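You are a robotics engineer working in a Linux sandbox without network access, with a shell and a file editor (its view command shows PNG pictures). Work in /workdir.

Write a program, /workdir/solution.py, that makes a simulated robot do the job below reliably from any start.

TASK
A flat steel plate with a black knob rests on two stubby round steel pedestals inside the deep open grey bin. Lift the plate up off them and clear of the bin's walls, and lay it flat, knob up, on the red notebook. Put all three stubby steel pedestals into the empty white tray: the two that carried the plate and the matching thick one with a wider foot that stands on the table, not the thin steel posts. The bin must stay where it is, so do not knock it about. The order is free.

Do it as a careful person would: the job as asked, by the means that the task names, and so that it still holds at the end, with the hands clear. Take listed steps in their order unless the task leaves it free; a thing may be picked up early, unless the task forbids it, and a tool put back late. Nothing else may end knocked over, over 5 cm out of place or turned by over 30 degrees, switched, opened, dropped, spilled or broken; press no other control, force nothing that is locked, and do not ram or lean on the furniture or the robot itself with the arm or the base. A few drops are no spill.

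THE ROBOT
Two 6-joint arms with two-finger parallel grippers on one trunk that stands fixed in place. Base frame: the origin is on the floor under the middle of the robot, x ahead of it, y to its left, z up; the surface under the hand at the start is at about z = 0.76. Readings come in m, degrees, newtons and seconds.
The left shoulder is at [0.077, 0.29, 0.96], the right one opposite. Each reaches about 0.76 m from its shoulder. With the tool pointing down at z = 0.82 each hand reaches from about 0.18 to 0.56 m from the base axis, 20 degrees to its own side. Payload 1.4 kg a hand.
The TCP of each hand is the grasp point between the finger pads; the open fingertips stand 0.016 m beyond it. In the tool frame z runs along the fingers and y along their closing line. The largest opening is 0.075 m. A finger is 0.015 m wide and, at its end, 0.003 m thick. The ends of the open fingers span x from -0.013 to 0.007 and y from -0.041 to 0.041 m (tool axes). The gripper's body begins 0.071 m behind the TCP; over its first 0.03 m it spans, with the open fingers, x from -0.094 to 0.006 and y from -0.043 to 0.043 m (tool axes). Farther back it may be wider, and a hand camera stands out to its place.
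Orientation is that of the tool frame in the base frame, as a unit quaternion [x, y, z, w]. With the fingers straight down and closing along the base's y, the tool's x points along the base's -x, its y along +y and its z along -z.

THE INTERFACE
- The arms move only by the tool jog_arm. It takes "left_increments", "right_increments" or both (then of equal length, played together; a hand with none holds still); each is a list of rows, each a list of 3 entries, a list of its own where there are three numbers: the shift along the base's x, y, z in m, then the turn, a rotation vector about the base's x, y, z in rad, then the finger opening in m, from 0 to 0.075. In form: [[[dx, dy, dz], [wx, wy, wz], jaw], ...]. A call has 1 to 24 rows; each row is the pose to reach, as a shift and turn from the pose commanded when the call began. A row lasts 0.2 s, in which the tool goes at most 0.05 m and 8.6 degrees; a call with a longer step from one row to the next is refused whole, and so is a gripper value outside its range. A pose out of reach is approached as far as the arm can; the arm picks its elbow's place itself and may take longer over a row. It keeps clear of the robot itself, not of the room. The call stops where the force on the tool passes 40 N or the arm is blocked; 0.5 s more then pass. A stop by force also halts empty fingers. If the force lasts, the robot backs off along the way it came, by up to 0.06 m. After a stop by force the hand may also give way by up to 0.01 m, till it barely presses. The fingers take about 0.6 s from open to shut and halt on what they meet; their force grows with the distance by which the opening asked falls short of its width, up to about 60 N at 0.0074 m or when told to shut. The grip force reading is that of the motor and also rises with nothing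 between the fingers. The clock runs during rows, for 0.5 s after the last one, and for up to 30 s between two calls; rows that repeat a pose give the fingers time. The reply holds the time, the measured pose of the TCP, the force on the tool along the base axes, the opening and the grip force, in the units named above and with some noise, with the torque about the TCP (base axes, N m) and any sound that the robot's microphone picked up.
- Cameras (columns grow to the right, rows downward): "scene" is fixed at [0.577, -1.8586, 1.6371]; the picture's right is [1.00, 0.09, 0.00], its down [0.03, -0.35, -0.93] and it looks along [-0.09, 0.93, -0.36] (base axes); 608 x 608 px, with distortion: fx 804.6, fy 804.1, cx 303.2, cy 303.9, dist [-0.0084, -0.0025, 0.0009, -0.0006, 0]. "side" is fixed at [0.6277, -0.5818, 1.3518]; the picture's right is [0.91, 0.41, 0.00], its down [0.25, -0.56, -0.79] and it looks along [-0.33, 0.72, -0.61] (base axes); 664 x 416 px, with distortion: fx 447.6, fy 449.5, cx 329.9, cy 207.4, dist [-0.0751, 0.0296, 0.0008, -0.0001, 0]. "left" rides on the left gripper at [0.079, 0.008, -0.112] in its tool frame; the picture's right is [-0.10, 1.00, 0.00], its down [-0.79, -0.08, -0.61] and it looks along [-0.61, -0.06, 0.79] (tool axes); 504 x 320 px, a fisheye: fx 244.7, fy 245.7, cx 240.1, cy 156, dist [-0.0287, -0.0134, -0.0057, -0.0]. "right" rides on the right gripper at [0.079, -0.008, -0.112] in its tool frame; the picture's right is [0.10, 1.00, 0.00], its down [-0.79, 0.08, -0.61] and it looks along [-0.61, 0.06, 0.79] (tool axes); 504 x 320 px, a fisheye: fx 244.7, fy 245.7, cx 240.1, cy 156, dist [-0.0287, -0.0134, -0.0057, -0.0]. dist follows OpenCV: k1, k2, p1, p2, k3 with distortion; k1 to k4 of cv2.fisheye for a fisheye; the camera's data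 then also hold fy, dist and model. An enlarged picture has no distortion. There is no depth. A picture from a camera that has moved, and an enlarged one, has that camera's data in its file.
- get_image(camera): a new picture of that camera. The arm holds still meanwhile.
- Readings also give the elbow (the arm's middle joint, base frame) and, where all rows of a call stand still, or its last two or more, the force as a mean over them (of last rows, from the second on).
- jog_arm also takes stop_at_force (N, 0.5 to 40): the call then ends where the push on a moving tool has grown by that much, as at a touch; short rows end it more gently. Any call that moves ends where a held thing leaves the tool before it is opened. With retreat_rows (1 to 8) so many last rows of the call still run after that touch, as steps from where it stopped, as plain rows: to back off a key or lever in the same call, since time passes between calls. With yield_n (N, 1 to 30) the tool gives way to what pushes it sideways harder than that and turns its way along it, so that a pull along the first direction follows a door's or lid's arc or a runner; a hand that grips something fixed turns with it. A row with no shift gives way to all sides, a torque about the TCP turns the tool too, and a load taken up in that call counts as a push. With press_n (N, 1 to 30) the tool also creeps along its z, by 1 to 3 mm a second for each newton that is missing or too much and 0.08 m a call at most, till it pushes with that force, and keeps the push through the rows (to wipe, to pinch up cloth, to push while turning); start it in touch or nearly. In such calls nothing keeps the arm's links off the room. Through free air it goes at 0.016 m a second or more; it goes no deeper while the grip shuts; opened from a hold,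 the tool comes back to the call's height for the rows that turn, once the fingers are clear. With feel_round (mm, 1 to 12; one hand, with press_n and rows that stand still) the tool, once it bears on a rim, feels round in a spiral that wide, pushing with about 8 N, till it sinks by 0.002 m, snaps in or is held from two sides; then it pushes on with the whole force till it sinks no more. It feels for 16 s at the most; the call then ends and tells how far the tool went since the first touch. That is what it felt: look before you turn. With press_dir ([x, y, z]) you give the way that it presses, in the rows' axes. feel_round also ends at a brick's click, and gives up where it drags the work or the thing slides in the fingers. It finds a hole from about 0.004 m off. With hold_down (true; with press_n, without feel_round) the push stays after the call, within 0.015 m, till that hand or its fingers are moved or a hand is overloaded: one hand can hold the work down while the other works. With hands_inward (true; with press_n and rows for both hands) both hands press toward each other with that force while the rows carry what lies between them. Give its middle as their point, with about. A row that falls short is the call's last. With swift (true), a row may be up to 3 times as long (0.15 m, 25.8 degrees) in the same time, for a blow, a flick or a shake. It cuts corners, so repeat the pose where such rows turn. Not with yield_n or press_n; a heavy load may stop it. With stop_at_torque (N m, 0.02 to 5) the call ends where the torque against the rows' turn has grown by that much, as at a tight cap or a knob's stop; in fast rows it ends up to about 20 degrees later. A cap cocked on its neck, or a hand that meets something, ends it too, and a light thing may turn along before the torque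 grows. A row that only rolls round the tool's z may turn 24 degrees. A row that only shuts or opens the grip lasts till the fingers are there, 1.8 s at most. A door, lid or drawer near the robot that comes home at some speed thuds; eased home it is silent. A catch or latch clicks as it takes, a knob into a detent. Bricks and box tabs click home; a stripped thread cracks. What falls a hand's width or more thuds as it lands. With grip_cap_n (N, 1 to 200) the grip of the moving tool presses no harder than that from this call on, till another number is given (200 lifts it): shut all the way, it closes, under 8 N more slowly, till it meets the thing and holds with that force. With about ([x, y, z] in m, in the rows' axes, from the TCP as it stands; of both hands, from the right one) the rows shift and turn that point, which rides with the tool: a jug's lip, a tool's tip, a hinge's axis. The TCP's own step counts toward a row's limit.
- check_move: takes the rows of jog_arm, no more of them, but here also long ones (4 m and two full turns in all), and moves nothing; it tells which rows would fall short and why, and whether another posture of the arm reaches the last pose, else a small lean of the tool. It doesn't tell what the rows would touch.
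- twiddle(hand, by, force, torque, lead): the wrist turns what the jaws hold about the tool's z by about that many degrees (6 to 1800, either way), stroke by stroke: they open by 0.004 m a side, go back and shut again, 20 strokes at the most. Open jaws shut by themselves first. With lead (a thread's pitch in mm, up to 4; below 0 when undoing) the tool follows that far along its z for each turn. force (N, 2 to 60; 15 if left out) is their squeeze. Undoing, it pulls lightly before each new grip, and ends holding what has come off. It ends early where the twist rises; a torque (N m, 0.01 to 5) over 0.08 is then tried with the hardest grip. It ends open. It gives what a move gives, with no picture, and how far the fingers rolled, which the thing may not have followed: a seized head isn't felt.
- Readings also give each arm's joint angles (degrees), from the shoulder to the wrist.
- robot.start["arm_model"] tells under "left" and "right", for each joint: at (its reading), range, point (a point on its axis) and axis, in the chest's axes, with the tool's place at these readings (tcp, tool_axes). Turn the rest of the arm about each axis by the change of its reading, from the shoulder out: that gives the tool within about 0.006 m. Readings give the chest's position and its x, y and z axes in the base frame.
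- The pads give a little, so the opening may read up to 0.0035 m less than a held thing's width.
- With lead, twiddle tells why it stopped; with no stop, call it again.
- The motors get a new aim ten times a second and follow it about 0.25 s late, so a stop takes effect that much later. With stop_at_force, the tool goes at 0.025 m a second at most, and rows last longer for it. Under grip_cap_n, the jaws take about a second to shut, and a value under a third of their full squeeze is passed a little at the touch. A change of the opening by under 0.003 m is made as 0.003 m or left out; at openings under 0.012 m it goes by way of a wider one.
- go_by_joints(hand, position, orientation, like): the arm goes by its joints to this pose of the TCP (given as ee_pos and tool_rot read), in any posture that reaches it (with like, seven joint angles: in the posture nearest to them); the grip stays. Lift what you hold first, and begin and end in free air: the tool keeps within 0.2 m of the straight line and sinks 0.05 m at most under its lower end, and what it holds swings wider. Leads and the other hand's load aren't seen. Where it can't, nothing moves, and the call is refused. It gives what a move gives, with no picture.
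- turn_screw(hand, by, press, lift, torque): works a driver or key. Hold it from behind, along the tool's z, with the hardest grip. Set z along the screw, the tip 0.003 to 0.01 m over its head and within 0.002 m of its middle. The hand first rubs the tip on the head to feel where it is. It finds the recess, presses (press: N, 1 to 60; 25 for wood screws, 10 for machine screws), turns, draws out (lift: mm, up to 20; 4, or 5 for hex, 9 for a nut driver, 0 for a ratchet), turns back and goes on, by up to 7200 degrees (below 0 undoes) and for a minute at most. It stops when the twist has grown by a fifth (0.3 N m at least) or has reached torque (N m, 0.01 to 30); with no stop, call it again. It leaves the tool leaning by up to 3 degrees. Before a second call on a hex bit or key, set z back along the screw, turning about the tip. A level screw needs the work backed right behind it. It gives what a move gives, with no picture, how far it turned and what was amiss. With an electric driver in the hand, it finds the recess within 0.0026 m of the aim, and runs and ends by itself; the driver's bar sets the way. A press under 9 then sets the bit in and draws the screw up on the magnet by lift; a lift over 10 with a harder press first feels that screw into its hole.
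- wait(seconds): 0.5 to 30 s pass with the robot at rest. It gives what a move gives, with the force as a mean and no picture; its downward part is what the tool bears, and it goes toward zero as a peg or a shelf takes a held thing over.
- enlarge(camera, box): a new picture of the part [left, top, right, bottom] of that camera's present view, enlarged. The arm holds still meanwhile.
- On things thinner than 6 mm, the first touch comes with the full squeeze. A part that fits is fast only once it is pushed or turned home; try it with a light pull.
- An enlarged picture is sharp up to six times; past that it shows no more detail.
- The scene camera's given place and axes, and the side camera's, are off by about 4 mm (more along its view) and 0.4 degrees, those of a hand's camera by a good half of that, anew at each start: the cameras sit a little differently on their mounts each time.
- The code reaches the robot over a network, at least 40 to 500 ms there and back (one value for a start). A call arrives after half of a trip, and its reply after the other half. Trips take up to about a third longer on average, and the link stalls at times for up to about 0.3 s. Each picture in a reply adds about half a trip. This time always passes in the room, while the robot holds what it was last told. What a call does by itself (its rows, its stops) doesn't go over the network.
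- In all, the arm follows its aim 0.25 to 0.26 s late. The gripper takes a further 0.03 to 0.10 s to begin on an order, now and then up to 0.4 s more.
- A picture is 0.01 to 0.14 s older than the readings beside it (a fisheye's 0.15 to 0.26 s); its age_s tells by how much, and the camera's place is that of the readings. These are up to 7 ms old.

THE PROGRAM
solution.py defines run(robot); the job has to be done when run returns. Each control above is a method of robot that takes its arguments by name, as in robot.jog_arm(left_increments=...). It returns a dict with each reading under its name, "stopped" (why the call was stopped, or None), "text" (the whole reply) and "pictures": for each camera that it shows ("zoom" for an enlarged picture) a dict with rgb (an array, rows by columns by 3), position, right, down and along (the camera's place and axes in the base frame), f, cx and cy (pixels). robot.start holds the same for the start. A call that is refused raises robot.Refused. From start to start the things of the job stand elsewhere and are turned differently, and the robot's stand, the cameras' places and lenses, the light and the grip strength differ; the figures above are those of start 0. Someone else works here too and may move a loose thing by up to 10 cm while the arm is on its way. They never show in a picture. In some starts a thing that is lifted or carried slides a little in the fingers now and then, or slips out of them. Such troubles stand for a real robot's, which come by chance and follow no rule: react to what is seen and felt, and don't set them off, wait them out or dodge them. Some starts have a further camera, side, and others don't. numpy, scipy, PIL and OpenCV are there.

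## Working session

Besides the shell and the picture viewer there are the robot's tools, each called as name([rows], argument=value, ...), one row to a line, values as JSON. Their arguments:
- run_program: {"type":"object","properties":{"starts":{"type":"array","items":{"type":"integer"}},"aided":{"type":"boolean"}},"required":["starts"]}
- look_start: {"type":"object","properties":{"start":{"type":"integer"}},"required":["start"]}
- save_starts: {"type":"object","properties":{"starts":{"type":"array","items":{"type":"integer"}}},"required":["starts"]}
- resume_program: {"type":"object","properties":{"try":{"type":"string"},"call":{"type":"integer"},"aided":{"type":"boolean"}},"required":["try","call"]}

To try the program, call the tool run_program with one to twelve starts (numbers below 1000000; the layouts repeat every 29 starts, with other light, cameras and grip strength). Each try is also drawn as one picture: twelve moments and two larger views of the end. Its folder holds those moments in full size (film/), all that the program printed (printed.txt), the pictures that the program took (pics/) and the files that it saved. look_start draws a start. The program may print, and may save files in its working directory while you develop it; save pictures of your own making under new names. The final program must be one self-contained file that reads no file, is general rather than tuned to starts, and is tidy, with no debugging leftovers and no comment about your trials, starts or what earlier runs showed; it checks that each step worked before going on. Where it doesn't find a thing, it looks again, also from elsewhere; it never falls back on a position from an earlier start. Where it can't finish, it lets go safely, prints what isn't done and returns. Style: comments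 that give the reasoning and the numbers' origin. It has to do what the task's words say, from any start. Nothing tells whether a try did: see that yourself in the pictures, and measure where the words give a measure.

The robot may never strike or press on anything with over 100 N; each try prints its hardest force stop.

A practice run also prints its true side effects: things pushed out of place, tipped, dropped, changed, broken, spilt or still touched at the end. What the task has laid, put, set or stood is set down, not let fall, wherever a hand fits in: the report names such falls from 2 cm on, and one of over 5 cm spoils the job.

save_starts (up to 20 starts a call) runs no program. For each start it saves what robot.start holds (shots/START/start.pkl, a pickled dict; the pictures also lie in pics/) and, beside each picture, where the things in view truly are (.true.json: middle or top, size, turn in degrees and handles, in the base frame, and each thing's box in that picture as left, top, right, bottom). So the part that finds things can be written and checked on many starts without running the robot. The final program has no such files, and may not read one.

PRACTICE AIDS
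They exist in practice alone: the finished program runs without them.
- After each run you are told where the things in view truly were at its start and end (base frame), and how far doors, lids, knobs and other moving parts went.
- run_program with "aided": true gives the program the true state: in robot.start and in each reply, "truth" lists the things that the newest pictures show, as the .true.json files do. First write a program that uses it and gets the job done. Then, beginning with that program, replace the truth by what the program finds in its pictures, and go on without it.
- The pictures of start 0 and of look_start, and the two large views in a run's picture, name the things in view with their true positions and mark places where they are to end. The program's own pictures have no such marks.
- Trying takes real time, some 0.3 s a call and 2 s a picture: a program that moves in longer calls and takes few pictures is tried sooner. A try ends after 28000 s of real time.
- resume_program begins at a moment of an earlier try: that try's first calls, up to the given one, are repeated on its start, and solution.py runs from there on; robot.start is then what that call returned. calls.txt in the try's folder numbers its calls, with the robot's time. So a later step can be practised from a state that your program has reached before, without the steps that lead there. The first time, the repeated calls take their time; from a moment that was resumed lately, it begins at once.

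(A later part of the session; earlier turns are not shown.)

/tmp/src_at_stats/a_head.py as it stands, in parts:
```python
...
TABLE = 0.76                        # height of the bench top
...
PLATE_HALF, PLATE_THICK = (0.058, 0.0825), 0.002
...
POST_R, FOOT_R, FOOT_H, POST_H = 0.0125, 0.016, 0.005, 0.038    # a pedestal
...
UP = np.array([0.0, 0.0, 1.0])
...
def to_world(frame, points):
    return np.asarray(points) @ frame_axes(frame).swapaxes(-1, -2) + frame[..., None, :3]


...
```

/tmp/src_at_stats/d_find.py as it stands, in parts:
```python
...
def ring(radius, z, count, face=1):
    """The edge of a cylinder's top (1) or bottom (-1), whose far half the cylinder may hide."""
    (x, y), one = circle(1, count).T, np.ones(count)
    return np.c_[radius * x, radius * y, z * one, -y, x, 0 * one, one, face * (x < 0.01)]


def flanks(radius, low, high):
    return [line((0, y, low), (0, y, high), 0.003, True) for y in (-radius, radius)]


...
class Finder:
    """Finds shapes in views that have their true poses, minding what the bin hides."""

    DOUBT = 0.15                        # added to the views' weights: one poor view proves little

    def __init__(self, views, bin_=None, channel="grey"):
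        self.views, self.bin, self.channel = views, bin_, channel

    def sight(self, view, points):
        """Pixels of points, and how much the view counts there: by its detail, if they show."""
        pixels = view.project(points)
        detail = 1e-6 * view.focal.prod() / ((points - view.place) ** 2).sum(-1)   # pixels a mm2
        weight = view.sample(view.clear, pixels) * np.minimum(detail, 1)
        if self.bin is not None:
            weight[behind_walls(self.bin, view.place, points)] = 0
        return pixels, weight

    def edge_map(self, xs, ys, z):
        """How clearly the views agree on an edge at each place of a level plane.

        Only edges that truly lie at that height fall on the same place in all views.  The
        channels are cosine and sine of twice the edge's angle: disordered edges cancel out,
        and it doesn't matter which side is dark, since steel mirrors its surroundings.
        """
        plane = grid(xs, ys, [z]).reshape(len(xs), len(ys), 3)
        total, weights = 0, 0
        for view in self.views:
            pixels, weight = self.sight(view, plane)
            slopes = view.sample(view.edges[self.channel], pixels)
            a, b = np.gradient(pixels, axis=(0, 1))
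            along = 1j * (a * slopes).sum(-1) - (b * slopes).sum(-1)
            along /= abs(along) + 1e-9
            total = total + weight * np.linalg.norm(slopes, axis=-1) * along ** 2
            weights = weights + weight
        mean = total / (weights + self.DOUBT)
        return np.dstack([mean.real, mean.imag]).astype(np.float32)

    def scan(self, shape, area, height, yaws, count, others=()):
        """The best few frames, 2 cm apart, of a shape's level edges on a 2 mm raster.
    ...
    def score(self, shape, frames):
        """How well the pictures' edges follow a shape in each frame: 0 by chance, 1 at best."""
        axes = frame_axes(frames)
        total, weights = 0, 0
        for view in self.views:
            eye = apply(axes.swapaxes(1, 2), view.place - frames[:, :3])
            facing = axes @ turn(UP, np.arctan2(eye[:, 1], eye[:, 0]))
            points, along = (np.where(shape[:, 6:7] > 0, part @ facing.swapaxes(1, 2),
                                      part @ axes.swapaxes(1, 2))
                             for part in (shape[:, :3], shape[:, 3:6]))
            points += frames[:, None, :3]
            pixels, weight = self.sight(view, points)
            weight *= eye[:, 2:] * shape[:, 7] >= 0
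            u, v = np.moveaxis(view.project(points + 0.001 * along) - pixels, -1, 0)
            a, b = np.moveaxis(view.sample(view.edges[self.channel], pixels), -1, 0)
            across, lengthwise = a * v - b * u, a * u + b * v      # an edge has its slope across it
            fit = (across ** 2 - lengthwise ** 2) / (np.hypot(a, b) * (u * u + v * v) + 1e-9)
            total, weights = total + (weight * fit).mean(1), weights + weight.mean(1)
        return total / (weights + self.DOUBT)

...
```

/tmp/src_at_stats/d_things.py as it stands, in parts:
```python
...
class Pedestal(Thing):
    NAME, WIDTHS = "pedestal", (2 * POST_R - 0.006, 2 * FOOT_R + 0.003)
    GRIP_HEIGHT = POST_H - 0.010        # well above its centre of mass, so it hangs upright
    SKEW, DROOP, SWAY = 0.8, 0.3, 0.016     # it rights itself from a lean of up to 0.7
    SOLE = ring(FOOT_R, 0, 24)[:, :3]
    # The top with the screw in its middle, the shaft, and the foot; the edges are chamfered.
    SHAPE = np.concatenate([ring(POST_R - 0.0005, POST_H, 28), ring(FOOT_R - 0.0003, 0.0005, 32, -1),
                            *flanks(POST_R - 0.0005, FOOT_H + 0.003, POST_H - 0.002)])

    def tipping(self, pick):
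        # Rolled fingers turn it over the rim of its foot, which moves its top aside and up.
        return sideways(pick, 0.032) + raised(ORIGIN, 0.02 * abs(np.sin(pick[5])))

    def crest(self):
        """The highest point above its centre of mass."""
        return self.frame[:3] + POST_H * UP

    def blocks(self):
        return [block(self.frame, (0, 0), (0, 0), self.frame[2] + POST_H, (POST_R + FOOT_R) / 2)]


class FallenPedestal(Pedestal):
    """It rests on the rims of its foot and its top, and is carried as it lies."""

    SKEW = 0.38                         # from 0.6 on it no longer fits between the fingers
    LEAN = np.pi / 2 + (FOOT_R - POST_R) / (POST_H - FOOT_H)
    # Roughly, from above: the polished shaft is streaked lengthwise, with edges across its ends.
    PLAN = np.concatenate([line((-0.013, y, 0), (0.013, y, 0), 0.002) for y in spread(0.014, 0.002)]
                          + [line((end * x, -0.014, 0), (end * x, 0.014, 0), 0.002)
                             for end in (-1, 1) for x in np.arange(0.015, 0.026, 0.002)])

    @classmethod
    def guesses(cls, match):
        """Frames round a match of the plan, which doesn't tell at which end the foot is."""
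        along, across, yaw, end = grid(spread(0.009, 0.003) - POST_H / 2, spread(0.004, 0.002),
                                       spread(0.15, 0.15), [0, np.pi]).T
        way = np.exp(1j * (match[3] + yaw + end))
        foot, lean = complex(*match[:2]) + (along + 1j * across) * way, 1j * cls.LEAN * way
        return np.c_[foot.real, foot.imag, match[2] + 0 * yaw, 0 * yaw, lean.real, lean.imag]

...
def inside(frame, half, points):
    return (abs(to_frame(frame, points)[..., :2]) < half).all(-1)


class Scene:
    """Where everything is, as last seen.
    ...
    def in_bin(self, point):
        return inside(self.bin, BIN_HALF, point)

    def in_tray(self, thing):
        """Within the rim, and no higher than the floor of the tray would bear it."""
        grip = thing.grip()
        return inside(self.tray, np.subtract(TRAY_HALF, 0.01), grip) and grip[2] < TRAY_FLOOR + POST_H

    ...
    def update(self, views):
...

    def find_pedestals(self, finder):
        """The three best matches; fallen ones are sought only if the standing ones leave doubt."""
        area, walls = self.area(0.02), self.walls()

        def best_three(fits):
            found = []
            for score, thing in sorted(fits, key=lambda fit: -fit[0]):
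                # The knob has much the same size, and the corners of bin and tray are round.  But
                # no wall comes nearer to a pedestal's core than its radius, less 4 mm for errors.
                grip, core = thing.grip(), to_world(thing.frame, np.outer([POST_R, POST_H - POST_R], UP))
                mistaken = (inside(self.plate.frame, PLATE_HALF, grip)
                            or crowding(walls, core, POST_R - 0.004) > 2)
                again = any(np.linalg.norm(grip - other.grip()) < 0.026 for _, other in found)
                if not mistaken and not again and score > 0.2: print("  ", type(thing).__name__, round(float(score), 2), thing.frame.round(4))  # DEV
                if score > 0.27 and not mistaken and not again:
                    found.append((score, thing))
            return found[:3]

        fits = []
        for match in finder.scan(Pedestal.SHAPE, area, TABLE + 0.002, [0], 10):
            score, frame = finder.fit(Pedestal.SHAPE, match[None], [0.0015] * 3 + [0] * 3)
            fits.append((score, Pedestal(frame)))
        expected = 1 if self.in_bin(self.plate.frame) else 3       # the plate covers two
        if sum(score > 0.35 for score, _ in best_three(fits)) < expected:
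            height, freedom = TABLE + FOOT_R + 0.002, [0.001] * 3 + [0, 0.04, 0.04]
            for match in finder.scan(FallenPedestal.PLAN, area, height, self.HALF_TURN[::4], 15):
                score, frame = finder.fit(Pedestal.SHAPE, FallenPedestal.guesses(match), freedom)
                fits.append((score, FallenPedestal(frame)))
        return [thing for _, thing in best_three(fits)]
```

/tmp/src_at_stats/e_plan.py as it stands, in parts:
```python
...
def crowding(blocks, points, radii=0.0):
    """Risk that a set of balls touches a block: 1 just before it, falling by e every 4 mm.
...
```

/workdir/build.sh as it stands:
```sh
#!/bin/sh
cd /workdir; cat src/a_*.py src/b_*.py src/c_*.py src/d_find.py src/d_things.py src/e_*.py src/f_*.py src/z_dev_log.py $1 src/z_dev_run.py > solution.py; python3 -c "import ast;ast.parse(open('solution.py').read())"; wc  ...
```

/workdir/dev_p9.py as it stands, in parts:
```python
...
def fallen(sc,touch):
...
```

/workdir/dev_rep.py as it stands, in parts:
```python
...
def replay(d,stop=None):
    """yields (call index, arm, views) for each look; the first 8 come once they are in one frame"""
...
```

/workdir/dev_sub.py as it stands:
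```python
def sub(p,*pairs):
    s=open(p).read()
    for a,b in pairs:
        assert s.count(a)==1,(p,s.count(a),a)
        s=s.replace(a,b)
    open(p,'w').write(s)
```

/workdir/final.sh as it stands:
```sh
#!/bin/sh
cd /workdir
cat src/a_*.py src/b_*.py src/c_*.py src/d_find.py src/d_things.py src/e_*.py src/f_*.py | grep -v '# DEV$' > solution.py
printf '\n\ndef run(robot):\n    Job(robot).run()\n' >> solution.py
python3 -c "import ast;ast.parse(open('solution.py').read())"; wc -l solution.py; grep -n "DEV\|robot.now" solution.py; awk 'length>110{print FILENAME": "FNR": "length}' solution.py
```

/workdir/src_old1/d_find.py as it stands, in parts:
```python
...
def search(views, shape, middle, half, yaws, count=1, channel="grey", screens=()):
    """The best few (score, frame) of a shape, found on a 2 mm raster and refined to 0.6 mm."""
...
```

```bash
cd /workdir; export OMP_NUM_THREADS=1 OPENBLAS_NUM_THREADS=1; cp -r src src_old5; python3 - <<'E'
from dev_sub import sub
sub('src/d_find.py',
('''    """Finds shapes in views that have their true poses, minding what the bin hides."""

    DOUBT = 0.15                        # added to the views' weights: one poor view proves little

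    def __init__(self, views, bin_=None, channel="grey"):
        self.views, self.bin, self.channel = views, bin_, channel
''','''    """Finds shapes in views that have their true poses, minding what the bin hides.

    A close view has the weight 1.  The doubt is added to the views' weights wherever their
    evidence is averaged, since one poor view proves little.
    """

    def __init__(self, views, bin_=None, channel="grey", doubt=0.15):
        self.views, self.bin, self.channel, self.doubt = views, bin_, channel, doubt
'''),
("mean = total / (weights + self.DOUBT)","mean = total / (weights + self.doubt)"),
("return total / (weights + self.DOUBT)","return total / (weights + self.doubt)"))
sub('src/d_things.py',
('''    # The top with the screw in its middle, the shaft, and the foot; the edges are chamfered.
    SHAPE = np.concatenate([ring(POST_R - 0.0005, POST_H, 28), ring(FOOT_R - 0.0003, 0.0005, 32, -1),
                            *flanks(POST_R - 0.0005, FOOT_H + 0.003, POST_H - 0.002)])
''','''    # The top, the foot, and both sides of the shaft; the edges are chamfered.
    PARTS = (ring(POST_R - 0.0005, POST_H, 28), ring(FOOT_R - 0.0003, 0.0005, 32, -1),
             *flanks(POST_R - 0.0005, FOOT_H + 0.003, POST_H - 0.002))
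    SHAPE = np.concatenate(PARTS)
    CORE = np.outer([POST_R, POST_H - POST_R], UP)
    BERTH = FOOT_R                      # no wall can come nearer to the core than this
'''),
('''    SKEW = 0.38                         # from 0.6 on it no longer fits between the fingers
''','''    SKEW = 0.38                         # from 0.6 on it no longer fits between the fingers
    BERTH = POST_R
'''))
s=open('src/d_things.py').read()
i=s.index('    def find_pedestals')
s=s[:i]+'''    def find_pedestals(self, finder):
        """The three best matches; fallen ones are sought only if the standing ones leave doubt."""
        area, walls, strict = self.area(0.02), self.walls(), Finder(finder.views, self.bin, doubt=0.8)

        def fit(kind, guesses, freedom):
            # Stray edges easily make up one part of so small a thing, or all of it in one view.
            # So its parts count alike in the end, and several views have to show them.
            _, frame = finder.fit(kind.SHAPE, guesses, freedom)
            return np.mean([strict.score(part, frame[None]) for part in kind.PARTS]), kind(frame)

        def best_three(fits):
            found = []
            for score, thing in sorted(fits, key=lambda fit: -fit[0]):
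                # The knob has much the same size, and the corners of bin and tray are round.
                grip, core = thing.grip(), to_world(thing.frame, thing.CORE)
                mistaken = (inside(self.plate.frame, PLATE_HALF, grip)
                            or crowding(walls, core, thing.BERTH - 0.004) > 2)     # 4 mm for errors
                again = any(np.linalg.norm(grip - other.grip()) < 0.026 for _, other in found)
                if not mistaken and not again and score > 0.17: print("  ", type(thing).__name__, round(float(score), 2), thing.frame.round(4))  # DEV
                if score > 0.2 and not mistaken and not again:
                    found.append((score, thing))
            return found[:3]

        fits = [fit(Pedestal, match[None], [0.0015] * 3 + [0] * 3)
                for match in finder.scan(Pedestal.SHAPE, area, TABLE + 0.002, [0], 10)]
        expected = 1 if self.in_bin(self.plate.frame) else 3       # the plate covers two
        if sum(score > 0.25 for score, _ in best_three(fits)) < expected:
            height, freedom = TABLE + FOOT_R + 0.002, [0.001] * 3 + [0, 0.04, 0.04]
            fits += [fit(FallenPedestal, FallenPedestal.guesses(match), freedom)
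                     for match in finder.scan(FallenPedestal.PLAN, area, height, self.HALF_TURN[::4], 15)]
        return [thing for _, thing in best_three(fits)]
'''
open('src/d_things.py','w').write(s)
E
grep -n "DOUBT" src/*.py; awk 'length>105 && !/# DEV$/ {print FILENAME": "FNR": "length}' src/[a-f]_*.py; ./build.sh
cat > dev_q12.py <<'E'
"""Scene.update over the surveys of an unaided log"""
from dev_rep import *
import dev_rep;print=dev_rep.print=lambda *a:None
S=Scene();G=[];n=0
for i,a,vs in replay(sys.argv[1]):
    if vs[0].jaw<.07: G=[];continue
    G.append(vs)
    if len(G)==8:
        try:
            S.update([v for g in G for v in g if len(g[0].holes)])
            builtins.print(n,'tray',S.tray[:2],'plate',S.plate.frame[:3],*[type(p).__name__[0]+('T' if S.in_tray(p) else str(p.frame[:2])) for p in S.pedestals],flush=True)
        except Trouble as e: builtins.print(n,e)
        G=[];n+=1
        if n==int(sys.argv[2]): break
E
(timeout 550 sh -c 'python3 dev_q12.py runs/026_start134 9; python3 dev_q12.py runs/026_start138 4' > /tmp/a.txt 2>&1 & timeout 550 python3 dev_q12.py runs/024_start111 9 > /tmp/b.txt 2>&1; wait); cat /tmp/a.txt /tmp/b.txt
```

```text
src/d_things.py: 272: 106
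1635 solution.py
0 tray [0.474 0.113] plate [ 0.462 -0.092  0.803] P[0.331 0.128]
1 tray [0.474 0.113] plate [0.412 0.331 0.774] P[0.331 0.129] P[ 0.462 -0.137] P[ 0.462 -0.087]
2 tray [0.475 0.114] plate [0.412 0.33  0.772] PT P[0.33  0.129] P[ 0.462 -0.137]
3 tray [0.474 0.113] plate [0.412 0.331 0.774] P[0.33  0.129] PT PT
4 tray [0.475 0.113] plate [0.412 0.33  0.772] PT PT PT
5 tray [0.474 0.113] plate [0.411 0.331 0.774] PT PT PT
0 tray [0.548 0.088] plate [ 0.537 -0.116  0.802] P[ 0.418 -0.019]
1 tray [0.548 0.088] plate [0.549 0.093 0.778] P[ 0.418 -0.019] P[ 0.537 -0.111] P[ 0.536 -0.163]
2 tray [0.549 0.088] plate [0.545 0.287 0.774] P[ 0.418 -0.019] P[ 0.537 -0.111] P[ 0.536 -0.162]
3 tray [0.549 0.088] plate [0.543 0.286 0.773] P[ 0.417 -0.019] P[ 0.576 -0.037] P[ 0.537 -0.162]
0 tray [ 0.488 -0.01 ] plate [ 0.487 -0.217  0.802] P[0.368 0.028]
1 tray [ 0.488 -0.01 ] plate [ 0.491 -0.01   0.779] P[0.368 0.028] P[ 0.487 -0.262] P[ 0.488 -0.212]
2 tray [ 0.488 -0.009] plate [0.5   0.162 0.774] P[0.368 0.028] P[ 0.487 -0.262] P[ 0.488 -0.212]
3 tray [ 0.488 -0.009] plate [0.499 0.163 0.774] PT P[0.368 0.028] P[ 0.487 -0.262]
4 tray [ 0.488 -0.009] plate [0.499 0.163 0.775] PT P[0.368 0.028] F[ 0.422 -0.274]
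5 tray [ 0.489 -0.007] plate [0.5   0.163 0.774] PT FT F[ 0.462 -0.262]
6 tray [ 0.489 -0.007] plate [0.499 0.162 0.773] F[0.387 0.045] PT FT
7 tray [ 0.489 -0.007] plate [0.501 0.162 0.771] F[0.389 0.049] PT FT
8 tray [ 0.489 -0.007] plate [0.5   0.162 0.772] FT FT PT
```

```bash
cd /workdir; python3 - <<'E'
from dev_sub import sub
sub('src/d_things.py',
('''            height, freedom = TABLE + FOOT_R + 0.002, [0.001] * 3 + [0, 0.04, 0.04]
            fits += [fit(FallenPedestal, FallenPedestal.guesses(match), freedom)
                     for match in finder.scan(FallenPedestal.PLAN, area, height, self.HALF_TURN[::4], 15)]
''','''            fallen, freedom = FallenPedestal, [0.001] * 3 + [0, 0.04, 0.04]
            matches = finder.scan(fallen.PLAN, area, TABLE + FOOT_R + 0.002, self.HALF_TURN[::4], 15)
            fits += [fit(fallen, fallen.guesses(match), freedom) for match in matches]
'''),
("sorted(fits, key=lambda fit: -fit[0])","sorted(fits, key=lambda pair: -pair[0])"))
E
awk 'length>105 && !/# DEV$/ {print FILENAME": "FNR": "length}' src/[a-f]_*.py; ./build.sh
```

```text
1635 solution.py
```

run_program(starts=[144,145,146,147,148,149,150,151,152,153])

```text
start 144: the program ran to its end; ended at 489 s after 289 calls; force stops 0; side effects: none; picture: runs/027_start144/film.png
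truly, at the start (base frame, m): bath lid middle [0.45, -0.105, 0.816], turned -90.0 degrees; notebook middle [0.449, 0.341, 0.766], turned -129.0 degrees; drying tray top [0.46, 0.1, 0.761], turned 0.0 degrees; tall pedestal middle [0.335, 0.034, 0.779], turned 87.0 degrees; drying tray middle [0.46, 0.1, 0.769], turned 0.0 degrees; lid middle [0.635, 0.285, 0.943], turned -90.0 degrees; lid middle [0.62, 0.11, 0.81], turned -90.0 degrees; deionised water bottle middle [0.635, 0.285, 0.854], turned -90.0 degrees; lab beaker middle [0.635, 0.19, 0.807], turned -90.0 degrees; crystal jar middle [0.62, 0.11, 0.786], turned -90.0 degrees; parts bin middle [0.45, -0.1, 0.822], turned 0.0 degrees; cured mirror middle [0.583, -0.5, 0.768], turned -98.0 degrees; thumbscrew middle [0.608, 0.033, 0.775], turned -90.0 degrees; upper mirror knob middle [0.617, -0.332, 0.862], turned to 0.0 degrees (shut 0.0, open 120.0); thumbscrew middle [0.608, -0.013, 0.775], turned -90.0 degrees; screw tray middle [0.62, 0.0, 0.771], turned -90.0 degrees
truly, at the end (base frame, m): bath lid middle [0.454, 0.342, 0.787], turned -40.0 degrees; notebook middle [0.449, 0.341, 0.766], turned -129.0 degrees; tall pedestal middle [0.421, 0.094, 0.783], turned -170.0 degrees; drying tray top [0.46, 0.1, 0.761], turned 0.0 degrees; tall pedestal middle [0.462, 0.099, 0.783], turned -156.0 degrees; tall pedestal middle [0.51, 0.097, 0.783], turned 136.0 degrees; cured mirror middle [0.583, -0.5, 0.768], turned -98.0 degrees; upper mirror knob middle [0.617, -0.332, 0.862], turned to 0.0 degrees (shut 0.0, open 120.0); lid middle [0.635, 0.285, 0.943], turned -90.0 degrees; waveplate lever middle [0.663, -0.529, 0.854], turned to -0.0 degrees (shut 0.0, open 46.0); hex key middle [0.585, -0.64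, 0.762], turned -90.0 degrees; deionised water bottle middle [0.635, 0.285, 0.854], turned -90.0 degrees; lower mirror knob middle [0.641, -0.308, 0.828], turned to 0.0 degrees (shut 0.0, open 120.0)
truly, parts that move: upper mirror knob turns from 0 (shut) to 120 (open) degrees: 0 at the start, 0 to 0 on the way, 0 at the end; lower mirror knob turns from 0 (shut) to 120 (open) degrees: 0 at the start, 0 to 0 on the way, 0 at the end; waveplate lever turns from 0 (shut) to 46 (open) degrees: -0 at the start, -0 to -0 on the way, -0 at the end
Done: the plate lies on the notebook and three pedestals are in the tray.

start 145: the program ran to its end; ended at 698 s after 434 calls; force stops 0; side effects: none; picture: runs/027_start145/film.png
truly, at the start (base frame, m): bath lid middle [0.5, -0.155, 0.816], turned -90.0 degrees; notebook middle [0.461, 0.238, 0.766], turned 173.0 degrees; drying tray top [0.51, 0.05, 0.761], turned 0.0 degrees; tall pedestal middle [0.368, -0.015, 0.779], turned 73.0 degrees; drying tray middle [0.51, 0.05, 0.769], turned 0.0 degrees; parts bin middle [0.5, -0.15, 0.822], turned 0.0 degrees; lid middle [0.685, 0.235, 0.943], turned -90.0 degrees; lid middle [0.67, 0.06, 0.81], turned -90.0 degrees; deionised water bottle middle [0.685, 0.235, 0.854], turned -90.0 degrees; lab beaker middle [0.685, 0.14, 0.807], turned -90.0 degrees; crystal jar middle [0.67, 0.06, 0.786], turned -90.0 degrees; cured mirror middle [0.633, -0.55, 0.768], turned -98.0 degrees; upper mirror knob middle [0.667, -0.382, 0.862], turned to 0.0 degrees (shut 0.0, open 120.0); thumbscrew middle [0.658, -0.017, 0.775], turned -90.0 degrees
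truly, at the end (base frame, m): bath lid middle [0.461, 0.236, 0.787], turned 85.0 degrees; notebook middle [0.461, 0.238, 0.766], turned 173.0 degrees; tall pedestal middle [0.513, 0.051, 0.783], turned -159.0 degrees; drying tray top [0.51, 0.05, 0.761], turned 0.0 degrees; tall pedestal middle [0.485, 0.023, 0.778], turned -104.0 degrees; tall pedestal middle [0.467, 0.053, 0.783], turned 162.0 degrees
truly, parts that move: upper mirror knob turns from 0 (shut) to 120 (open) degrees: 0 at the start, 0 to 0 on the way, 0 at the end; lower mirror knob turns from 0 (shut) to 120 (open) degrees: 0 at the start, 0 to 0 on the way, 0 at the end
246s Trouble: the pedestal is no longer there.
663s Trouble: the left arm stopped in row 5 (left hand): the held thing left the tool; the commanded pose is now the measured one.
Done: the plate lies on the notebook and three pedestals are in the tray.

start 146: the program ran to its end; ended at 535 s after 333 calls; force stops 0; side effects: none; picture: runs/027_start146/film.png
truly, at the start (base frame, m): bath lid middle [0.45, -0.155, 0.816], turned -90.0 degrees; notebook middle [0.458, 0.238, 0.766], turned 87.0 degrees; drying tray top [0.46, 0.05, 0.761], turned 0.0 degrees; tall pedestal middle [0.353, 0.046, 0.779], turned 174.0 degrees; drying tray middle [0.46, 0.05, 0.769], turned 0.0 degrees; parts bin middle [0.45, -0.15, 0.822], turned 0.0 degrees; lid middle [0.635, 0.235, 0.943], turned -90.0 degrees; lid middle [0.62, 0.06, 0.81], turned -90.0 degrees; lab beaker middle [0.635, 0.14, 0.807], turned -90.0 degrees; crystal jar middle [0.62, 0.06, 0.786], turned -90.0 degrees; deionised water bottle middle [0.635, 0.235, 0.854], turned -90.0 degrees; long optical post middle [0.61, -0.17, 0.803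], turned -90.0 degrees; thumbscrew middle [0.608, -0.017, 0.775], turned -90.0 degrees; short optical post middle [0.61, -0.21, 0.791], turned -90.0 degrees; thumbscrew middle [0.608, -0.063, 0.775], turned -90.0 degrees; screw tray middle [0.62, -0.05, 0.771], turned -90.0 degrees
truly, at the end (base frame, m): bath lid middle [0.464, 0.238, 0.787], turned -7.0 degrees; notebook middle [0.458, 0.238, 0.766], turned 87.0 degrees; tall pedestal middle [0.418, 0.043, 0.783], turned -74.0 degrees; drying tray top [0.46, 0.05, 0.761], turned 0.0 degrees; tall pedestal middle [0.461, 0.05, 0.783], turned -160.0 degrees; tall pedestal middle [0.505, 0.049, 0.783], turned 174.0 degrees; upper mirror knob middle [0.617, -0.382, 0.862], turned to 0.0 degrees (shut 0.0, open 120.0); cured mirror middle [0.583, -0.55, 0.768], turned -98.0 degrees; parts bin middle [0.45, -0.15, 0.822], turned 0.0 degrees; lid middle [0.635, 0.235, 0.943], turned -90.0 degrees; lower mirror knob middle [0.641, -0.358, 0.828], turned to 0.0 degrees (shut 0.0, open 120.0); waveplate lever middle [0.663, -0.579, 0.854], turned to -0.0 degrees (shut 0.0, open 46.0)
truly, parts that move: upper mirror knob turns from 0 (shut) to 120 (open) degrees: 0 at the start, 0 to 0 on the way, 0 at the end; lower mirror knob turns from 0 (shut) to 120 (open) degrees: 0 at the start, 0 to 0 on the way, 0 at the end; waveplate lever turns from 0 (shut) to 46 (open) degrees: -0 at the start, -0 to -0 on the way, -0 at the end
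285s Trouble: the fingers missed the pedestal.
Done: the plate lies on the notebook and three pedestals are in the tray.

start 147: the program ran to its end; ended at 499 s after 297 calls; force stops 0; side effects: none; picture: runs/027_start147/film.png
truly, at the start (base frame, m): bath lid middle [0.45, -0.105, 0.816], turned -90.0 degrees; notebook middle [0.457, 0.311, 0.766], turned 175.0 degrees; drying tray top [0.46, 0.1, 0.761], turned 0.0 degrees; tall pedestal middle [0.331, 0.019, 0.779], turned 128.0 degrees; drying tray middle [0.46, 0.1, 0.769], turned 0.0 degrees; cured mirror middle [0.583, -0.5, 0.768], turned -98.0 degrees; lid middle [0.635, 0.285, 0.943], turned -90.0 degrees; upper mirror knob middle [0.617, -0.332, 0.862], turned to 0.0 degrees (shut 0.0, open 120.0); parts bin middle [0.45, -0.1, 0.822], turned 0.0 degrees; lid middle [0.62, 0.11, 0.81], turned -90.0 degrees; deionised water bottle middle [0.635, 0.285, 0.854], turned -90.0 degrees; lab beaker middle [0.635, 0.19, 0.807], turned -90.0 degrees; hex key middle [0.585, -0.64, 0.762], turned -90.0 degrees; waveplate lever middle [0.663, -0.529, 0.854], turned to -0.0 degrees (shut 0.0, open 46.0); lower mirror knob middle [0.641, -0.308, 0.828], turned to 0.0 degrees (shut 0.0, open 120.0); crystal jar middle [0.62, 0.11, 0.786], turned -90.0 degrees
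truly, at the end (base frame, m): bath lid middle [0.456, 0.313, 0.787], turned -95.0 degrees; notebook middle [0.457, 0.311, 0.766], turned 175.0 degrees; tall pedestal middle [0.418, 0.094, 0.783], turned -170.0 degrees; drying tray top [0.46, 0.1, 0.761], turned 0.0 degrees; tall pedestal middle [0.461, 0.104, 0.783], turned -159.0 degrees; tall pedestal middle [0.506, 0.098, 0.783], turned -136.0 degrees; upper mirror knob middle [0.617, -0.332, 0.862], turned to 0.0 degrees (shut 0.0, open 120.0); cured mirror middle [0.583, -0.5, 0.768], turned -98.0 degrees; lid middle [0.635, 0.285, 0.943], turned -90.0 degrees; waveplate lever middle [0.663, -0.529, 0.854], turned to -0.0 degrees (shut 0.0, open 46.0); lower mirror knob middle [0.641, -0.308, 0.828], turned to 0.0 degrees (shut 0.0, open 120.0); parts bin middle [0.45, -0.1, 0.822], turned 0.0 degrees; hex key middle [0.585, -0.64, 0.762], turned -90.0 degrees; deionised water bottle middle [0.635, 0.285, 0.854], turned -90.0 degrees
truly, parts that move: upper mirror knob turns from 0 (shut) to 120 (open) degrees: 0 at the start, 0 to 0 on the way, 0 at the end; waveplate lever turns from 0 (shut) to 46 (open) degrees: -0 at the start, -0 to -0 on the way, -0 at the end; lower mirror knob turns from 0 (shut) to 120 (open) degrees: 0 at the start, 0 to 0 on the way, 0 at the end
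Done: the plate lies on the notebook and three pedestals are in the tray.

start 148: the program ran to its end; ended at 586 s after 370 calls; force stops 0; side effects: none; picture: runs/027_start148/film.png
truly, at the start (base frame, m): bath lid middle [0.5, -0.155, 0.816], turned -90.0 degrees; notebook middle [0.437, 0.273, 0.766], turned -168.0 degrees; drying tray top [0.51, 0.05, 0.761], turned 0.0 degrees; tall pedestal middle [0.367, 0.046, 0.779], turned -135.0 degrees; parts bin middle [0.5, -0.15, 0.822], turned 0.0 degrees; drying tray middle [0.51, 0.05, 0.769], turned 0.0 degrees; lid middle [0.685, 0.235, 0.943], turned -90.0 degrees; lid middle [0.67, 0.06, 0.81], turned -90.0 degrees; deionised water bottle middle [0.685, 0.235, 0.854], turned -90.0 degrees; lab beaker middle [0.685, 0.14, 0.807], turned -90.0 degrees; crystal jar middle [0.67, 0.06, 0.786], turned -90.0 degrees; long optical post middle [0.66, -0.17, 0.803], turned -90.0 degrees; thumbscrew middle [0.658, -0.017, 0.775], turned -90.0 degrees; short optical post middle [0.66, -0.21, 0.791], turned -90.0 degrees; thumbscrew middle [0.658, -0.063, 0.775], turned -90.0 degrees; post rack middle [0.66, -0.23, 0.773], turned -90.0 degrees
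truly, at the end (base frame, m): bath lid middle [0.438, 0.272, 0.787], turned 100.0 degrees; notebook middle [0.437, 0.273, 0.766], turned -168.0 degrees; tall pedestal middle [0.468, 0.053, 0.783], turned 178.0 degrees; drying tray top [0.511, 0.05, 0.761], turned 0.0 degrees; tall pedestal middle [0.512, 0.05, 0.783], turned -160.0 degrees; tall pedestal middle [0.558, 0.049, 0.783], turned -85.0 degrees; upper mirror knob middle [0.667, -0.382, 0.862], turned to 0.0 degrees (shut 0.0, open 120.0); parts bin middle [0.5, -0.15, 0.822], turned 0.0 degrees; cured mirror middle [0.633, -0.55, 0.768], turned -98.0 degrees
truly, parts that move: upper mirror knob turns from 0 (shut) to 120 (open) degrees: 0 at the start, 0 to 0 on the way, 0 at the end; lower mirror knob turns from 0 (shut) to 120 (open) degrees: 0 at the start, 0 to 0 on the way, 0 at the end
350s Trouble: the pedestal is no longer there.
Done: the plate lies on the notebook and three pedestals are in the tray.

start 149: the program ran to its end; ended at 529 s after 353 calls; force stops 0; side effects: none; picture: runs/027_start149/film.png
truly, at the start (base frame, m): bath lid middle [0.5, -0.155, 0.816], turned -90.0 degrees; notebook middle [0.504, 0.267, 0.766], turned 43.0 degrees; drying tray top [0.528, 0.045, 0.761], turned 6.0 degrees; tall pedestal middle [0.371, -0.055, 0.779], turned 9.0 degrees; parts bin middle [0.5, -0.15, 0.822], turned 0.0 degrees; drying tray middle [0.528, 0.045, 0.769], turned 6.0 degrees; long optical post middle [0.66, -0.17, 0.803], turned -90.0 degrees; short optical post middle [0.66, -0.21, 0.791], turned -90.0 degrees; post rack middle [0.66, -0.23, 0.773], turned -90.0 degrees; lid middle [0.67, 0.06, 0.81], turned -90.0 degrees; upper mirror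 knob middle [0.667, -0.382, 0.862], turned to 0.0 degrees (shut 0.0, open 120.0); lid middle [0.685, 0.235, 0.943], turned -90.0 degrees; crystal jar middle [0.67, 0.06, 0.786], turned -90.0 degrees; thumbscrew middle [0.658, -0.063, 0.775], turned -90.0 degrees; lab beaker middle [0.685, 0.14, 0.807], turned -90.0 degrees; lower mirror knob middle [0.691, -0.358, 0.828], turned to 0.0 degrees (shut 0.0, open 120.0)
truly, at the end (base frame, m): bath lid middle [0.512, 0.268, 0.787], turned 135.0 degrees; notebook middle [0.504, 0.267, 0.766], turned 43.0 degrees; tall pedestal middle [0.487, 0.044, 0.783], turned -165.0 degrees; drying tray top [0.528, 0.045, 0.761], turned 6.0 degrees; tall pedestal middle [0.529, 0.047, 0.783], turned -164.0 degrees; tall pedestal middle [0.573, 0.05, 0.783], turned 101.0 degrees; upper mirror knob middle [0.667, -0.382, 0.862], turned to 0.0 degrees (shut 0.0, open 120.0); parts bin middle [0.5, -0.15, 0.822], turned 0.0 degrees; cured mirror middle [0.633, -0.55, 0.768], turned -98.0 degrees
truly, parts that move: upper mirror knob turns from 0 (shut) to 120 (open) degrees: 0 at the start, 0 to 0 on the way, 0 at the end; lower mirror knob turns from 0 (shut) to 120 (open) degrees: 0 at the start, 0 to 0 on the way, 0 at the end
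Done: the plate lies on the notebook and three pedestals are in the tray.

start 150: the program ran to its end; ended at 616 s after 345 calls; force stops 0; side effects: none; picture: runs/027_start150/film.png
truly, at the start (base frame, m): bath lid middle [0.55, -0.155, 0.816], turned -90.0 degrees; notebook middle [0.564, 0.248, 0.766], turned -24.0 degrees; drying tray top [0.56, 0.05, 0.761], turned 0.0 degrees; tall pedestal middle [0.421, -0.004, 0.779], turned -8.0 degrees; drying tray middle [0.56, 0.05, 0.769], turned 0.0 degrees; parts bin middle [0.55, -0.15, 0.822], turned 0.0 degrees; lid middle [0.72, 0.06, 0.81], turned -90.0 degrees; lid middle [0.735, 0.235, 0.943], turned -90.0 degrees; crystal jar middle [0.72, 0.06, 0.786], turned -90.0 degrees
truly, at the end (base frame, m): bath lid middle [0.571, 0.243, 0.787], turned -115.0 degrees; notebook middle [0.564, 0.248, 0.766], turned -24.0 degrees; tall pedestal middle [0.522, 0.043, 0.783], turned -160.0 degrees; drying tray top [0.56, 0.05, 0.761], turned 0.0 degrees; tall pedestal middle [0.564, 0.053, 0.783], turned -156.0 degrees; tall pedestal middle [0.606, 0.038, 0.783], turned 11.0 degrees
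truly, parts that move: upper mirror knob turns from 0 (shut) to 120 (open) degrees: 0 at the start, 0 to 0 on the way, 0 at the end; lower mirror knob turns from 0 (shut) to 120 (open) degrees: 0 at the start, 0 to 0 on the way, 0 at the end
Done: the plate lies on the notebook and three pedestals are in the tray.

start 151: the program ran to its end; ended at 555 s after 319 calls; force stops 0; side effects: none; picture: runs/027_start151/film.png
truly, at the start (base frame, m): bath lid middle [0.5, -0.155, 0.816], turned -90.0 degrees; notebook middle [0.46, 0.213, 0.766], turned 98.0 degrees; drying tray top [0.51, 0.05, 0.761], turned 0.0 degrees; tall pedestal middle [0.366, 0.074, 0.779], turned 60.0 degrees; drying tray middle [0.51, 0.05, 0.769], turned 0.0 degrees; parts bin middle [0.5, -0.15, 0.822], turned 0.0 degrees; lid middle [0.685, 0.235, 0.943], turned -90.0 degrees; lid middle [0.67, 0.06, 0.81], turned -90.0 degrees; crystal jar middle [0.67, 0.06, 0.786], turned -90.0 degrees; lab beaker middle [0.685, 0.14, 0.807], turned -90.0 degrees; deionised water bottle middle [0.685, 0.235, 0.854], turned -90.0 degrees; doubling crystal middle [0.67, 0.06, 0.769], turned -70.0 degrees; thumbscrew middle [0.658, -0.017, 0.775], turned -90.0 degrees; thumbscrew middle [0.658, -0.063, 0.775], turned -90.0 degrees; screw tray middle [0.67, -0.05, 0.771], turned -90.0 degrees; upper mirror knob middle [0.667, -0.382, 0.862], turned to 0.0 degrees (shut 0.0, open 120.0)
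truly, at the end (base frame, m): bath lid middle [0.464, 0.217, 0.787], turned -169.0 degrees; notebook middle [0.46, 0.213, 0.766], turned 98.0 degrees; tall pedestal middle [0.516, 0.056, 0.783], turned -158.0 degrees; drying tray top [0.51, 0.05, 0.761], turned 0.0 degrees; tall pedestal middle [0.557, 0.064, 0.783], turned -174.0 degrees; tall pedestal middle [0.468, 0.049, 0.783], turned 109.0 degrees; upper mirror knob middle [0.667, -0.382, 0.862], turned to 0.0 degrees (shut 0.0, open 120.0); parts bin middle [0.5, -0.15, 0.822], turned 0.0 degrees; cured mirror middle [0.633, -0.55, 0.768], turned -98.0 degrees
truly, parts that move: upper mirror knob turns from 0 (shut) to 120 (open) degrees: 0 at the start, 0 to 0 on the way, 0 at the end; lower mirror knob turns from 0 (shut) to 120 (open) degrees: 0 at the start, 0 to 0 on the way, 0 at the end
167s Trouble: the pedestal is no longer there.
Done: the plate lies on the notebook and three pedestals are in the tray.

start 152: the program ran to its end; ended at 550 s after 342 calls; force stops 0; side effects: none; picture: runs/027_start152/film.png
truly, at the start (base frame, m): bath lid middle [0.5, -0.155, 0.816], turned -90.0 degrees; notebook middle [0.441, 0.283, 0.766], turned -27.0 degrees; drying tray top [0.51, 0.05, 0.761], turned 0.0 degrees; tall pedestal middle [0.398, 0.014, 0.779], turned -6.0 degrees; drying tray middle [0.51, 0.05, 0.769], turned 0.0 degrees; parts bin middle [0.5, -0.15, 0.822], turned 0.0 degrees; upper mirror knob middle [0.667, -0.382, 0.862], turned to 0.0 degrees (shut 0.0, open 120.0); cured mirror middle [0.633, -0.55, 0.768], turned -98.0 degrees
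truly, at the end (base frame, m): bath lid middle [0.449, 0.28, 0.787], turned -116.0 degrees; notebook middle [0.441, 0.283, 0.766], turned -27.0 degrees; tall pedestal middle [0.472, 0.042, 0.783], turned -170.0 degrees; drying tray top [0.511, 0.05, 0.761], turned 0.0 degrees; tall pedestal middle [0.511, 0.049, 0.783], turned -159.0 degrees; tall pedestal middle [0.559, 0.048, 0.783], turned 53.0 degrees; upper mirror knob middle [0.667, -0.382, 0.862], turned to 0.0 degrees (shut 0.0, open 120.0); cured mirror middle [0.633, -0.55, 0.768], turned -98.0 degrees; parts bin middle [0.5, -0.15, 0.822], turned 0.0 degrees
truly, parts that move: upper mirror knob turns from 0 (shut) to 120 (open) degrees: 0 at the start, 0 to 0 on the way, 0 at the end; lower mirror knob turns from 0 (shut) to 120 (open) degrees: 0 at the start, 0 to 0 on the way, 0 at the end
Done: the plate lies on the notebook and three pedestals are in the tray.

start 153: the program ran to its end; ended at 594 s after 395 calls; force stops 0; side effects: none; picture: runs/027_start153/film.png
truly, at the start (base frame, m): bath lid middle [0.55, -0.205, 0.816], turned -90.0 degrees; notebook middle [0.569, 0.294, 0.766], turned -83.0 degrees; drying tray top [0.56, 0.0, 0.761], turned 0.0 degrees; tall pedestal middle [0.453, -0.044, 0.779], turned 161.0 degrees; parts bin middle [0.55, -0.2, 0.822], turned 0.0 degrees; drying tray middle [0.56, 0.0, 0.769], turned 0.0 degrees; long optical post middle [0.71, -0.22, 0.803], turned -90.0 degrees; short optical post middle [0.71, -0.26, 0.791], turned -90.0 degrees
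truly, at the end (base frame, m): bath lid middle [0.571, 0.29, 0.787], turned 0.0 degrees; notebook middle [0.569, 0.294, 0.766], turned -83.0 degrees; tall pedestal middle [0.564, 0.003, 0.783], turned -147.0 degrees; drying tray top [0.56, 0.0, 0.761], turned 0.0 degrees; tall pedestal middle [0.611, 0.016, 0.783], turned -156.0 degrees; tall pedestal middle [0.519, 0.003, 0.783], turned 147.0 degrees; parts bin middle [0.55, -0.2, 0.822], turned 0.0 degrees
truly, parts that move: upper mirror knob turns from 0 (shut) to 120 (open) degrees: 0 at the start, 0 to 0 on the way, 0 at the end; lower mirror knob turns from 0 (shut) to 120 (open) degrees: 0 at the start, 0 to 0 on the way, 0 at the end
249s Trouble: the fingers missed the pedestal.
Done: the plate lies on the notebook and three pedestals are in the tray.
```

View /workdir/runs/027_start145/film.png

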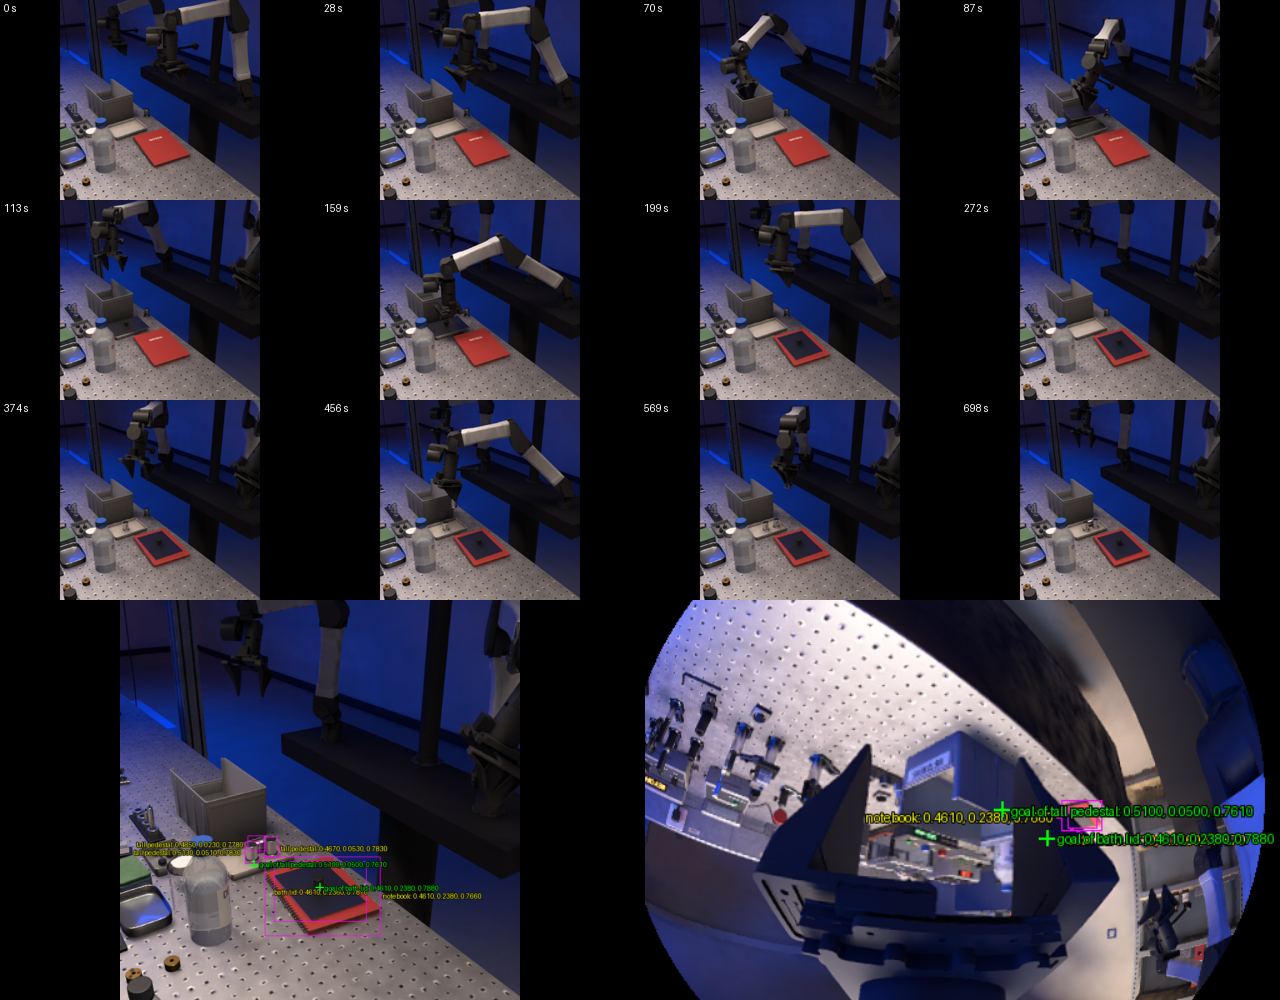

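```bash
cd /workdir; grep -v "lock\|cells\|bin \|notebook\|choice" runs/027_start145/notes.txt | tail -32 | cut -c1-150; for s in 146 153; do echo == $s; grep -v "lock\|creep\|down \|cells\|open \|bin \|notebook\|tray \|choice\|plate" runs/027_start$s/notes.txt | grep -B4 -A4 Trouble | cut -c1-150; done
```

```text
      creep [-0.9 -2.5 -2.2 -2.2 -8.3 -5.4] 0.0406
      creep [ 0.2 -0.2 -0.1  0.   0.  -0. ] 0.0406
   plate 0.17 0.12 [0.446  0.2248 0.8039 3.0294 0.     0.    ]
   plate 0.48 0.53 [0.4737 0.2487 0.7733 3.0766 0.     0.    ]
   tray 0.49 [0.5238 0.0636 0.76   0.0004]
   Pedestal 0.44 [0.4031 0.0505 0.7604 0.     0.     0.    ]
   Pedestal 0.42 [0.5256 0.0647 0.764  0.     0.     0.    ]
   Pedestal 0.34 [0.4754 0.0653 0.7636 0.     0.     0.    ]
   Pedestal 0.44 [0.4031 0.0505 0.7604 0.     0.     0.    ]
   Pedestal 0.42 [0.5256 0.0647 0.764  0.     0.     0.    ]
   Pedestal 0.34 [0.4754 0.0653 0.7636 0.     0.     0.    ]
621s CARRY left Pedestal [ 0.403  0.051  0.788  5.    28.002  0.   ] [ 0.568  0.064  0.792  0.    28.002  0.   ] 0.1
   hover 6 0.5 [-1. -1.]
   at [ 1.1  0.6 -1.1  0.9  3.9  0.5]
   grip 0.024 59.8 [ 0.6  0.5 -0.8 -0.6  4.1  3. ]
      creep [ -3.5   3.5  -4.4  -0.8 -13.7  10.9] 0.024
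      creep [-0.7  0.1 -1.8 -2.4 -6.   4.4] 0.024
      creep [ 0.  -0.2 -0.4 -1.5 -0.6 -0.5] 0.024
      creep [-0.   0.3 -0.8 -1.  -0.4  1.4] 0.024
      creep [ 0.1  0.7  0.4  0.5 -0.6 -1. ] 0.024
663s Trouble: the left arm stopped in row 5 (left hand): the held thing left the tool; the commanded pose is now the measured one.
      creep [-1.2  0.4 -2.  -0.7 -5.5  4.8] 0.0413
      creep [ 0.  -0.3  0.2 -0.1  1.9 -0.1] 0.0413
   plate 0.19 0.07 [0.4659 0.2399 0.7983 3.0381 0.     0.    ]
   plate 0.53 0.55 [0.4739 0.2485 0.7731 3.0667 0.     0.    ]
   tray 0.56 [0.5237 0.063  0.76   0.0025]
   Pedestal 0.4 [0.5253 0.0648 0.7648 0.     0.     0.    ]
   Pedestal 0.35 [0.4801 0.0672 0.7651 0.     0.     0.    ]
   Pedestal 0.4 [0.5253 0.0648 0.7648 0.     0.     0.    ]
   FallenPedestal 0.4 [0.4796 0.0395 0.7796 0.     0.2907 1.6108]
   Pedestal 0.35 [0.4801 0.0672 0.7651 0.     0.     0.    ]
   FallenPedestal 0.17 [ 0.5728  0.0251  0.7748  0.     -0.0108 -1.6068]
== 146
251s CARRY right Pedestal [ 0.437 -0.187  0.792 90.007 12.001  0.   ] [ 0.404  0.063  0.792  0.    12.001  0.   ] 0.09
   hover 6 0.44 [0. 1.]
   at [-0.4 -0.4 -0.2  1.2 -1.3 -1.8]
   grip 0.0 33.4 [-2.7 -0.9 -2.3 -1.9 -3.3  8.4]
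285s Trouble: the fingers missed the pedestal.
   Pedestal 0.42 [0.3406 0.0588 0.7612 0.     0.     0.    ]
   Pedestal 0.41 [0.4474 0.0629 0.7644 0.     0.     0.    ]
   Pedestal 0.4 [ 0.4078 -0.0952  0.765   0.      0.      0.    ]
   Pedestal 0.42 [0.3406 0.0588 0.7612 0.     0.     0.    ]
== 153
216s CARRY right Pedestal [ 0.537 -0.188  0.794 80.006 28.002  0.   ] [ 0.549  0.014  0.793 20.001 32.002  0.   ] 0.06
   hover 6 0.5 [ 0. -1.]
   at [-0.8  0.1 -2.  -0.1 -2.6  3.2]
   grip 0.0 30.9 [-1.3 -0.6 -2.2 -1.2 -1.1  5. ]
249s Trouble: the fingers missed the pedestal.
   Pedestal 0.44 [ 0.4402 -0.0303  0.761   0.      0.      0.    ]
   Pedestal 0.39 [ 0.5493 -0.124   0.7656  0.      0.      0.    ]
   Pedestal 0.38 [ 0.5372 -0.2374  0.765   0.      0.      0.    ]
   Pedestal 0.44 [ 0.4402 -0.0303  0.761   0.      0.      0.    ]
```

```bash
cd /workdir; for f in runs/02[4-7]_*/notes.txt; do awk -v f=$f '/CARRY/{t=$3" "$4;c=0} /creep/{c++} /across/{c=100} /Trouble/{print substr(f,6,12), t, c, substr($0,index($0,"Trouble")+9,44)}' $f; done | grep -v "no longer\|missed"; ./final.sh; python3 -m pyflakes solution.py 2>&1 | head; python3 - <<'E'
import ast,re,collections
s=open('/workdir/solution.py').read();t=ast.parse(s)
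names=collections.Counter(re.findall(r'[A-Za-z_]\w*',s))
defs=set()
for n in ast.walk(t):
    if isinstance(n,(ast.FunctionDef,ast.ClassDef)): defs.add(n.name)
    if isinstance(n,ast.Name) and isinstance(n.ctx,ast.Store): defs.add(n.id)
    if isinstance(n,ast.Attribute) and isinstance(n.ctx,ast.Store): defs.add(n.attr)
    if isinstance(n,ast.arg): defs.add(n.arg)
print('used once:',[d for d in defs if names[d]<2])
print(max(map(len,s.split('\n'))),[l for l in s.split('\n') if re.search(r'\b(trial|run \d|start \d|debug|open\(|pickle)',l)])
print([l.strip() for l in s.split('\n') if 'print(' in l])
E
```

```text
024_start110 left Pedestal 104 what is left is out of sight, or can't be gr
024_start111 right Pedestal 2 the right arm stopped in row 2 (right hand):
024_start111 left Pedestal 4 the left arm stopped in row 6 (left hand): t
024_start111 left FallenPedestal 1 the left arm stopped in row 1 (left hand): t
024_start112 right Plate 1 the right arm stopped in row 3 (right hand):
024_start113 right Plate 2 the right arm stopped in row 2 (right hand):
024_start113 right Plate 4 the right arm stopped in row 2 (right hand):
024_start117 left Plate 1 the left arm stopped in row 3 (left hand): t
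024_start117 left Pedestal 102 something is in the way of the load.
025_start122 right Pedestal 3 the right arm stopped in row 2 (right hand):
025_start123 right Plate 2 the right arm stopped in row 2 (right hand):
025_start123 right Pedestal 4 the right arm stopped in row 2 (right hand):
025_start123 left Pedestal 2 the left arm stopped in row 1 (left hand): t
025_start124 left Pedestal 103 what is left is out of sight, or can't be gr
025_start124 left Pedestal 103 what is left is out of sight, or can't be gr
025_start124 left Pedestal 103 what is left is out of sight, or can't be gr
025_start124 left Pedestal 103 what is left is out of sight, or can't be gr
025_start124 left Pedestal 103 what is left is out of sight, or can't be gr
025_start124 left Pedestal 103 what is left is out of sight, or can't be gr
025_start124 left Pedestal 103 what is left is out of sight, or can't be gr
025_start124 left Pedestal 103 what is left is out of sight, or can't be gr
025_start124 left Pedestal 103 what is left is out of sight, or can't be gr
025_start124 left Pedestal 103 what is left is out of sight, or can't be gr
025_start126 left Pedestal 105 what is left is out of sight, or can't be gr
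025_start130 right Pedestal 5 the right arm stopped in row 2 (right hand):
026_start134 left Pedestal 105 what is left is out of sight, or can't be gr
026_start137 right Pedestal 2 the right arm stopped in row 1 (right hand):
026_start140 right Pedestal 2 the right arm stopped in row 1 (right hand):
027_start145 left Pedestal 5 the left arm stopped in row 5 (left hand): t
1586 solution.py
python3.13: No module named pyflakes
used once: []
104 []
['print("Putting it back, as", trouble)', 'print("Done: the plate lies on the notebook and three pedestals are in the tray.")', 'print(f"Trouble: {trouble}.")', 'print("Not done, as last seen:", "; ".join(undone) + ".")']
```

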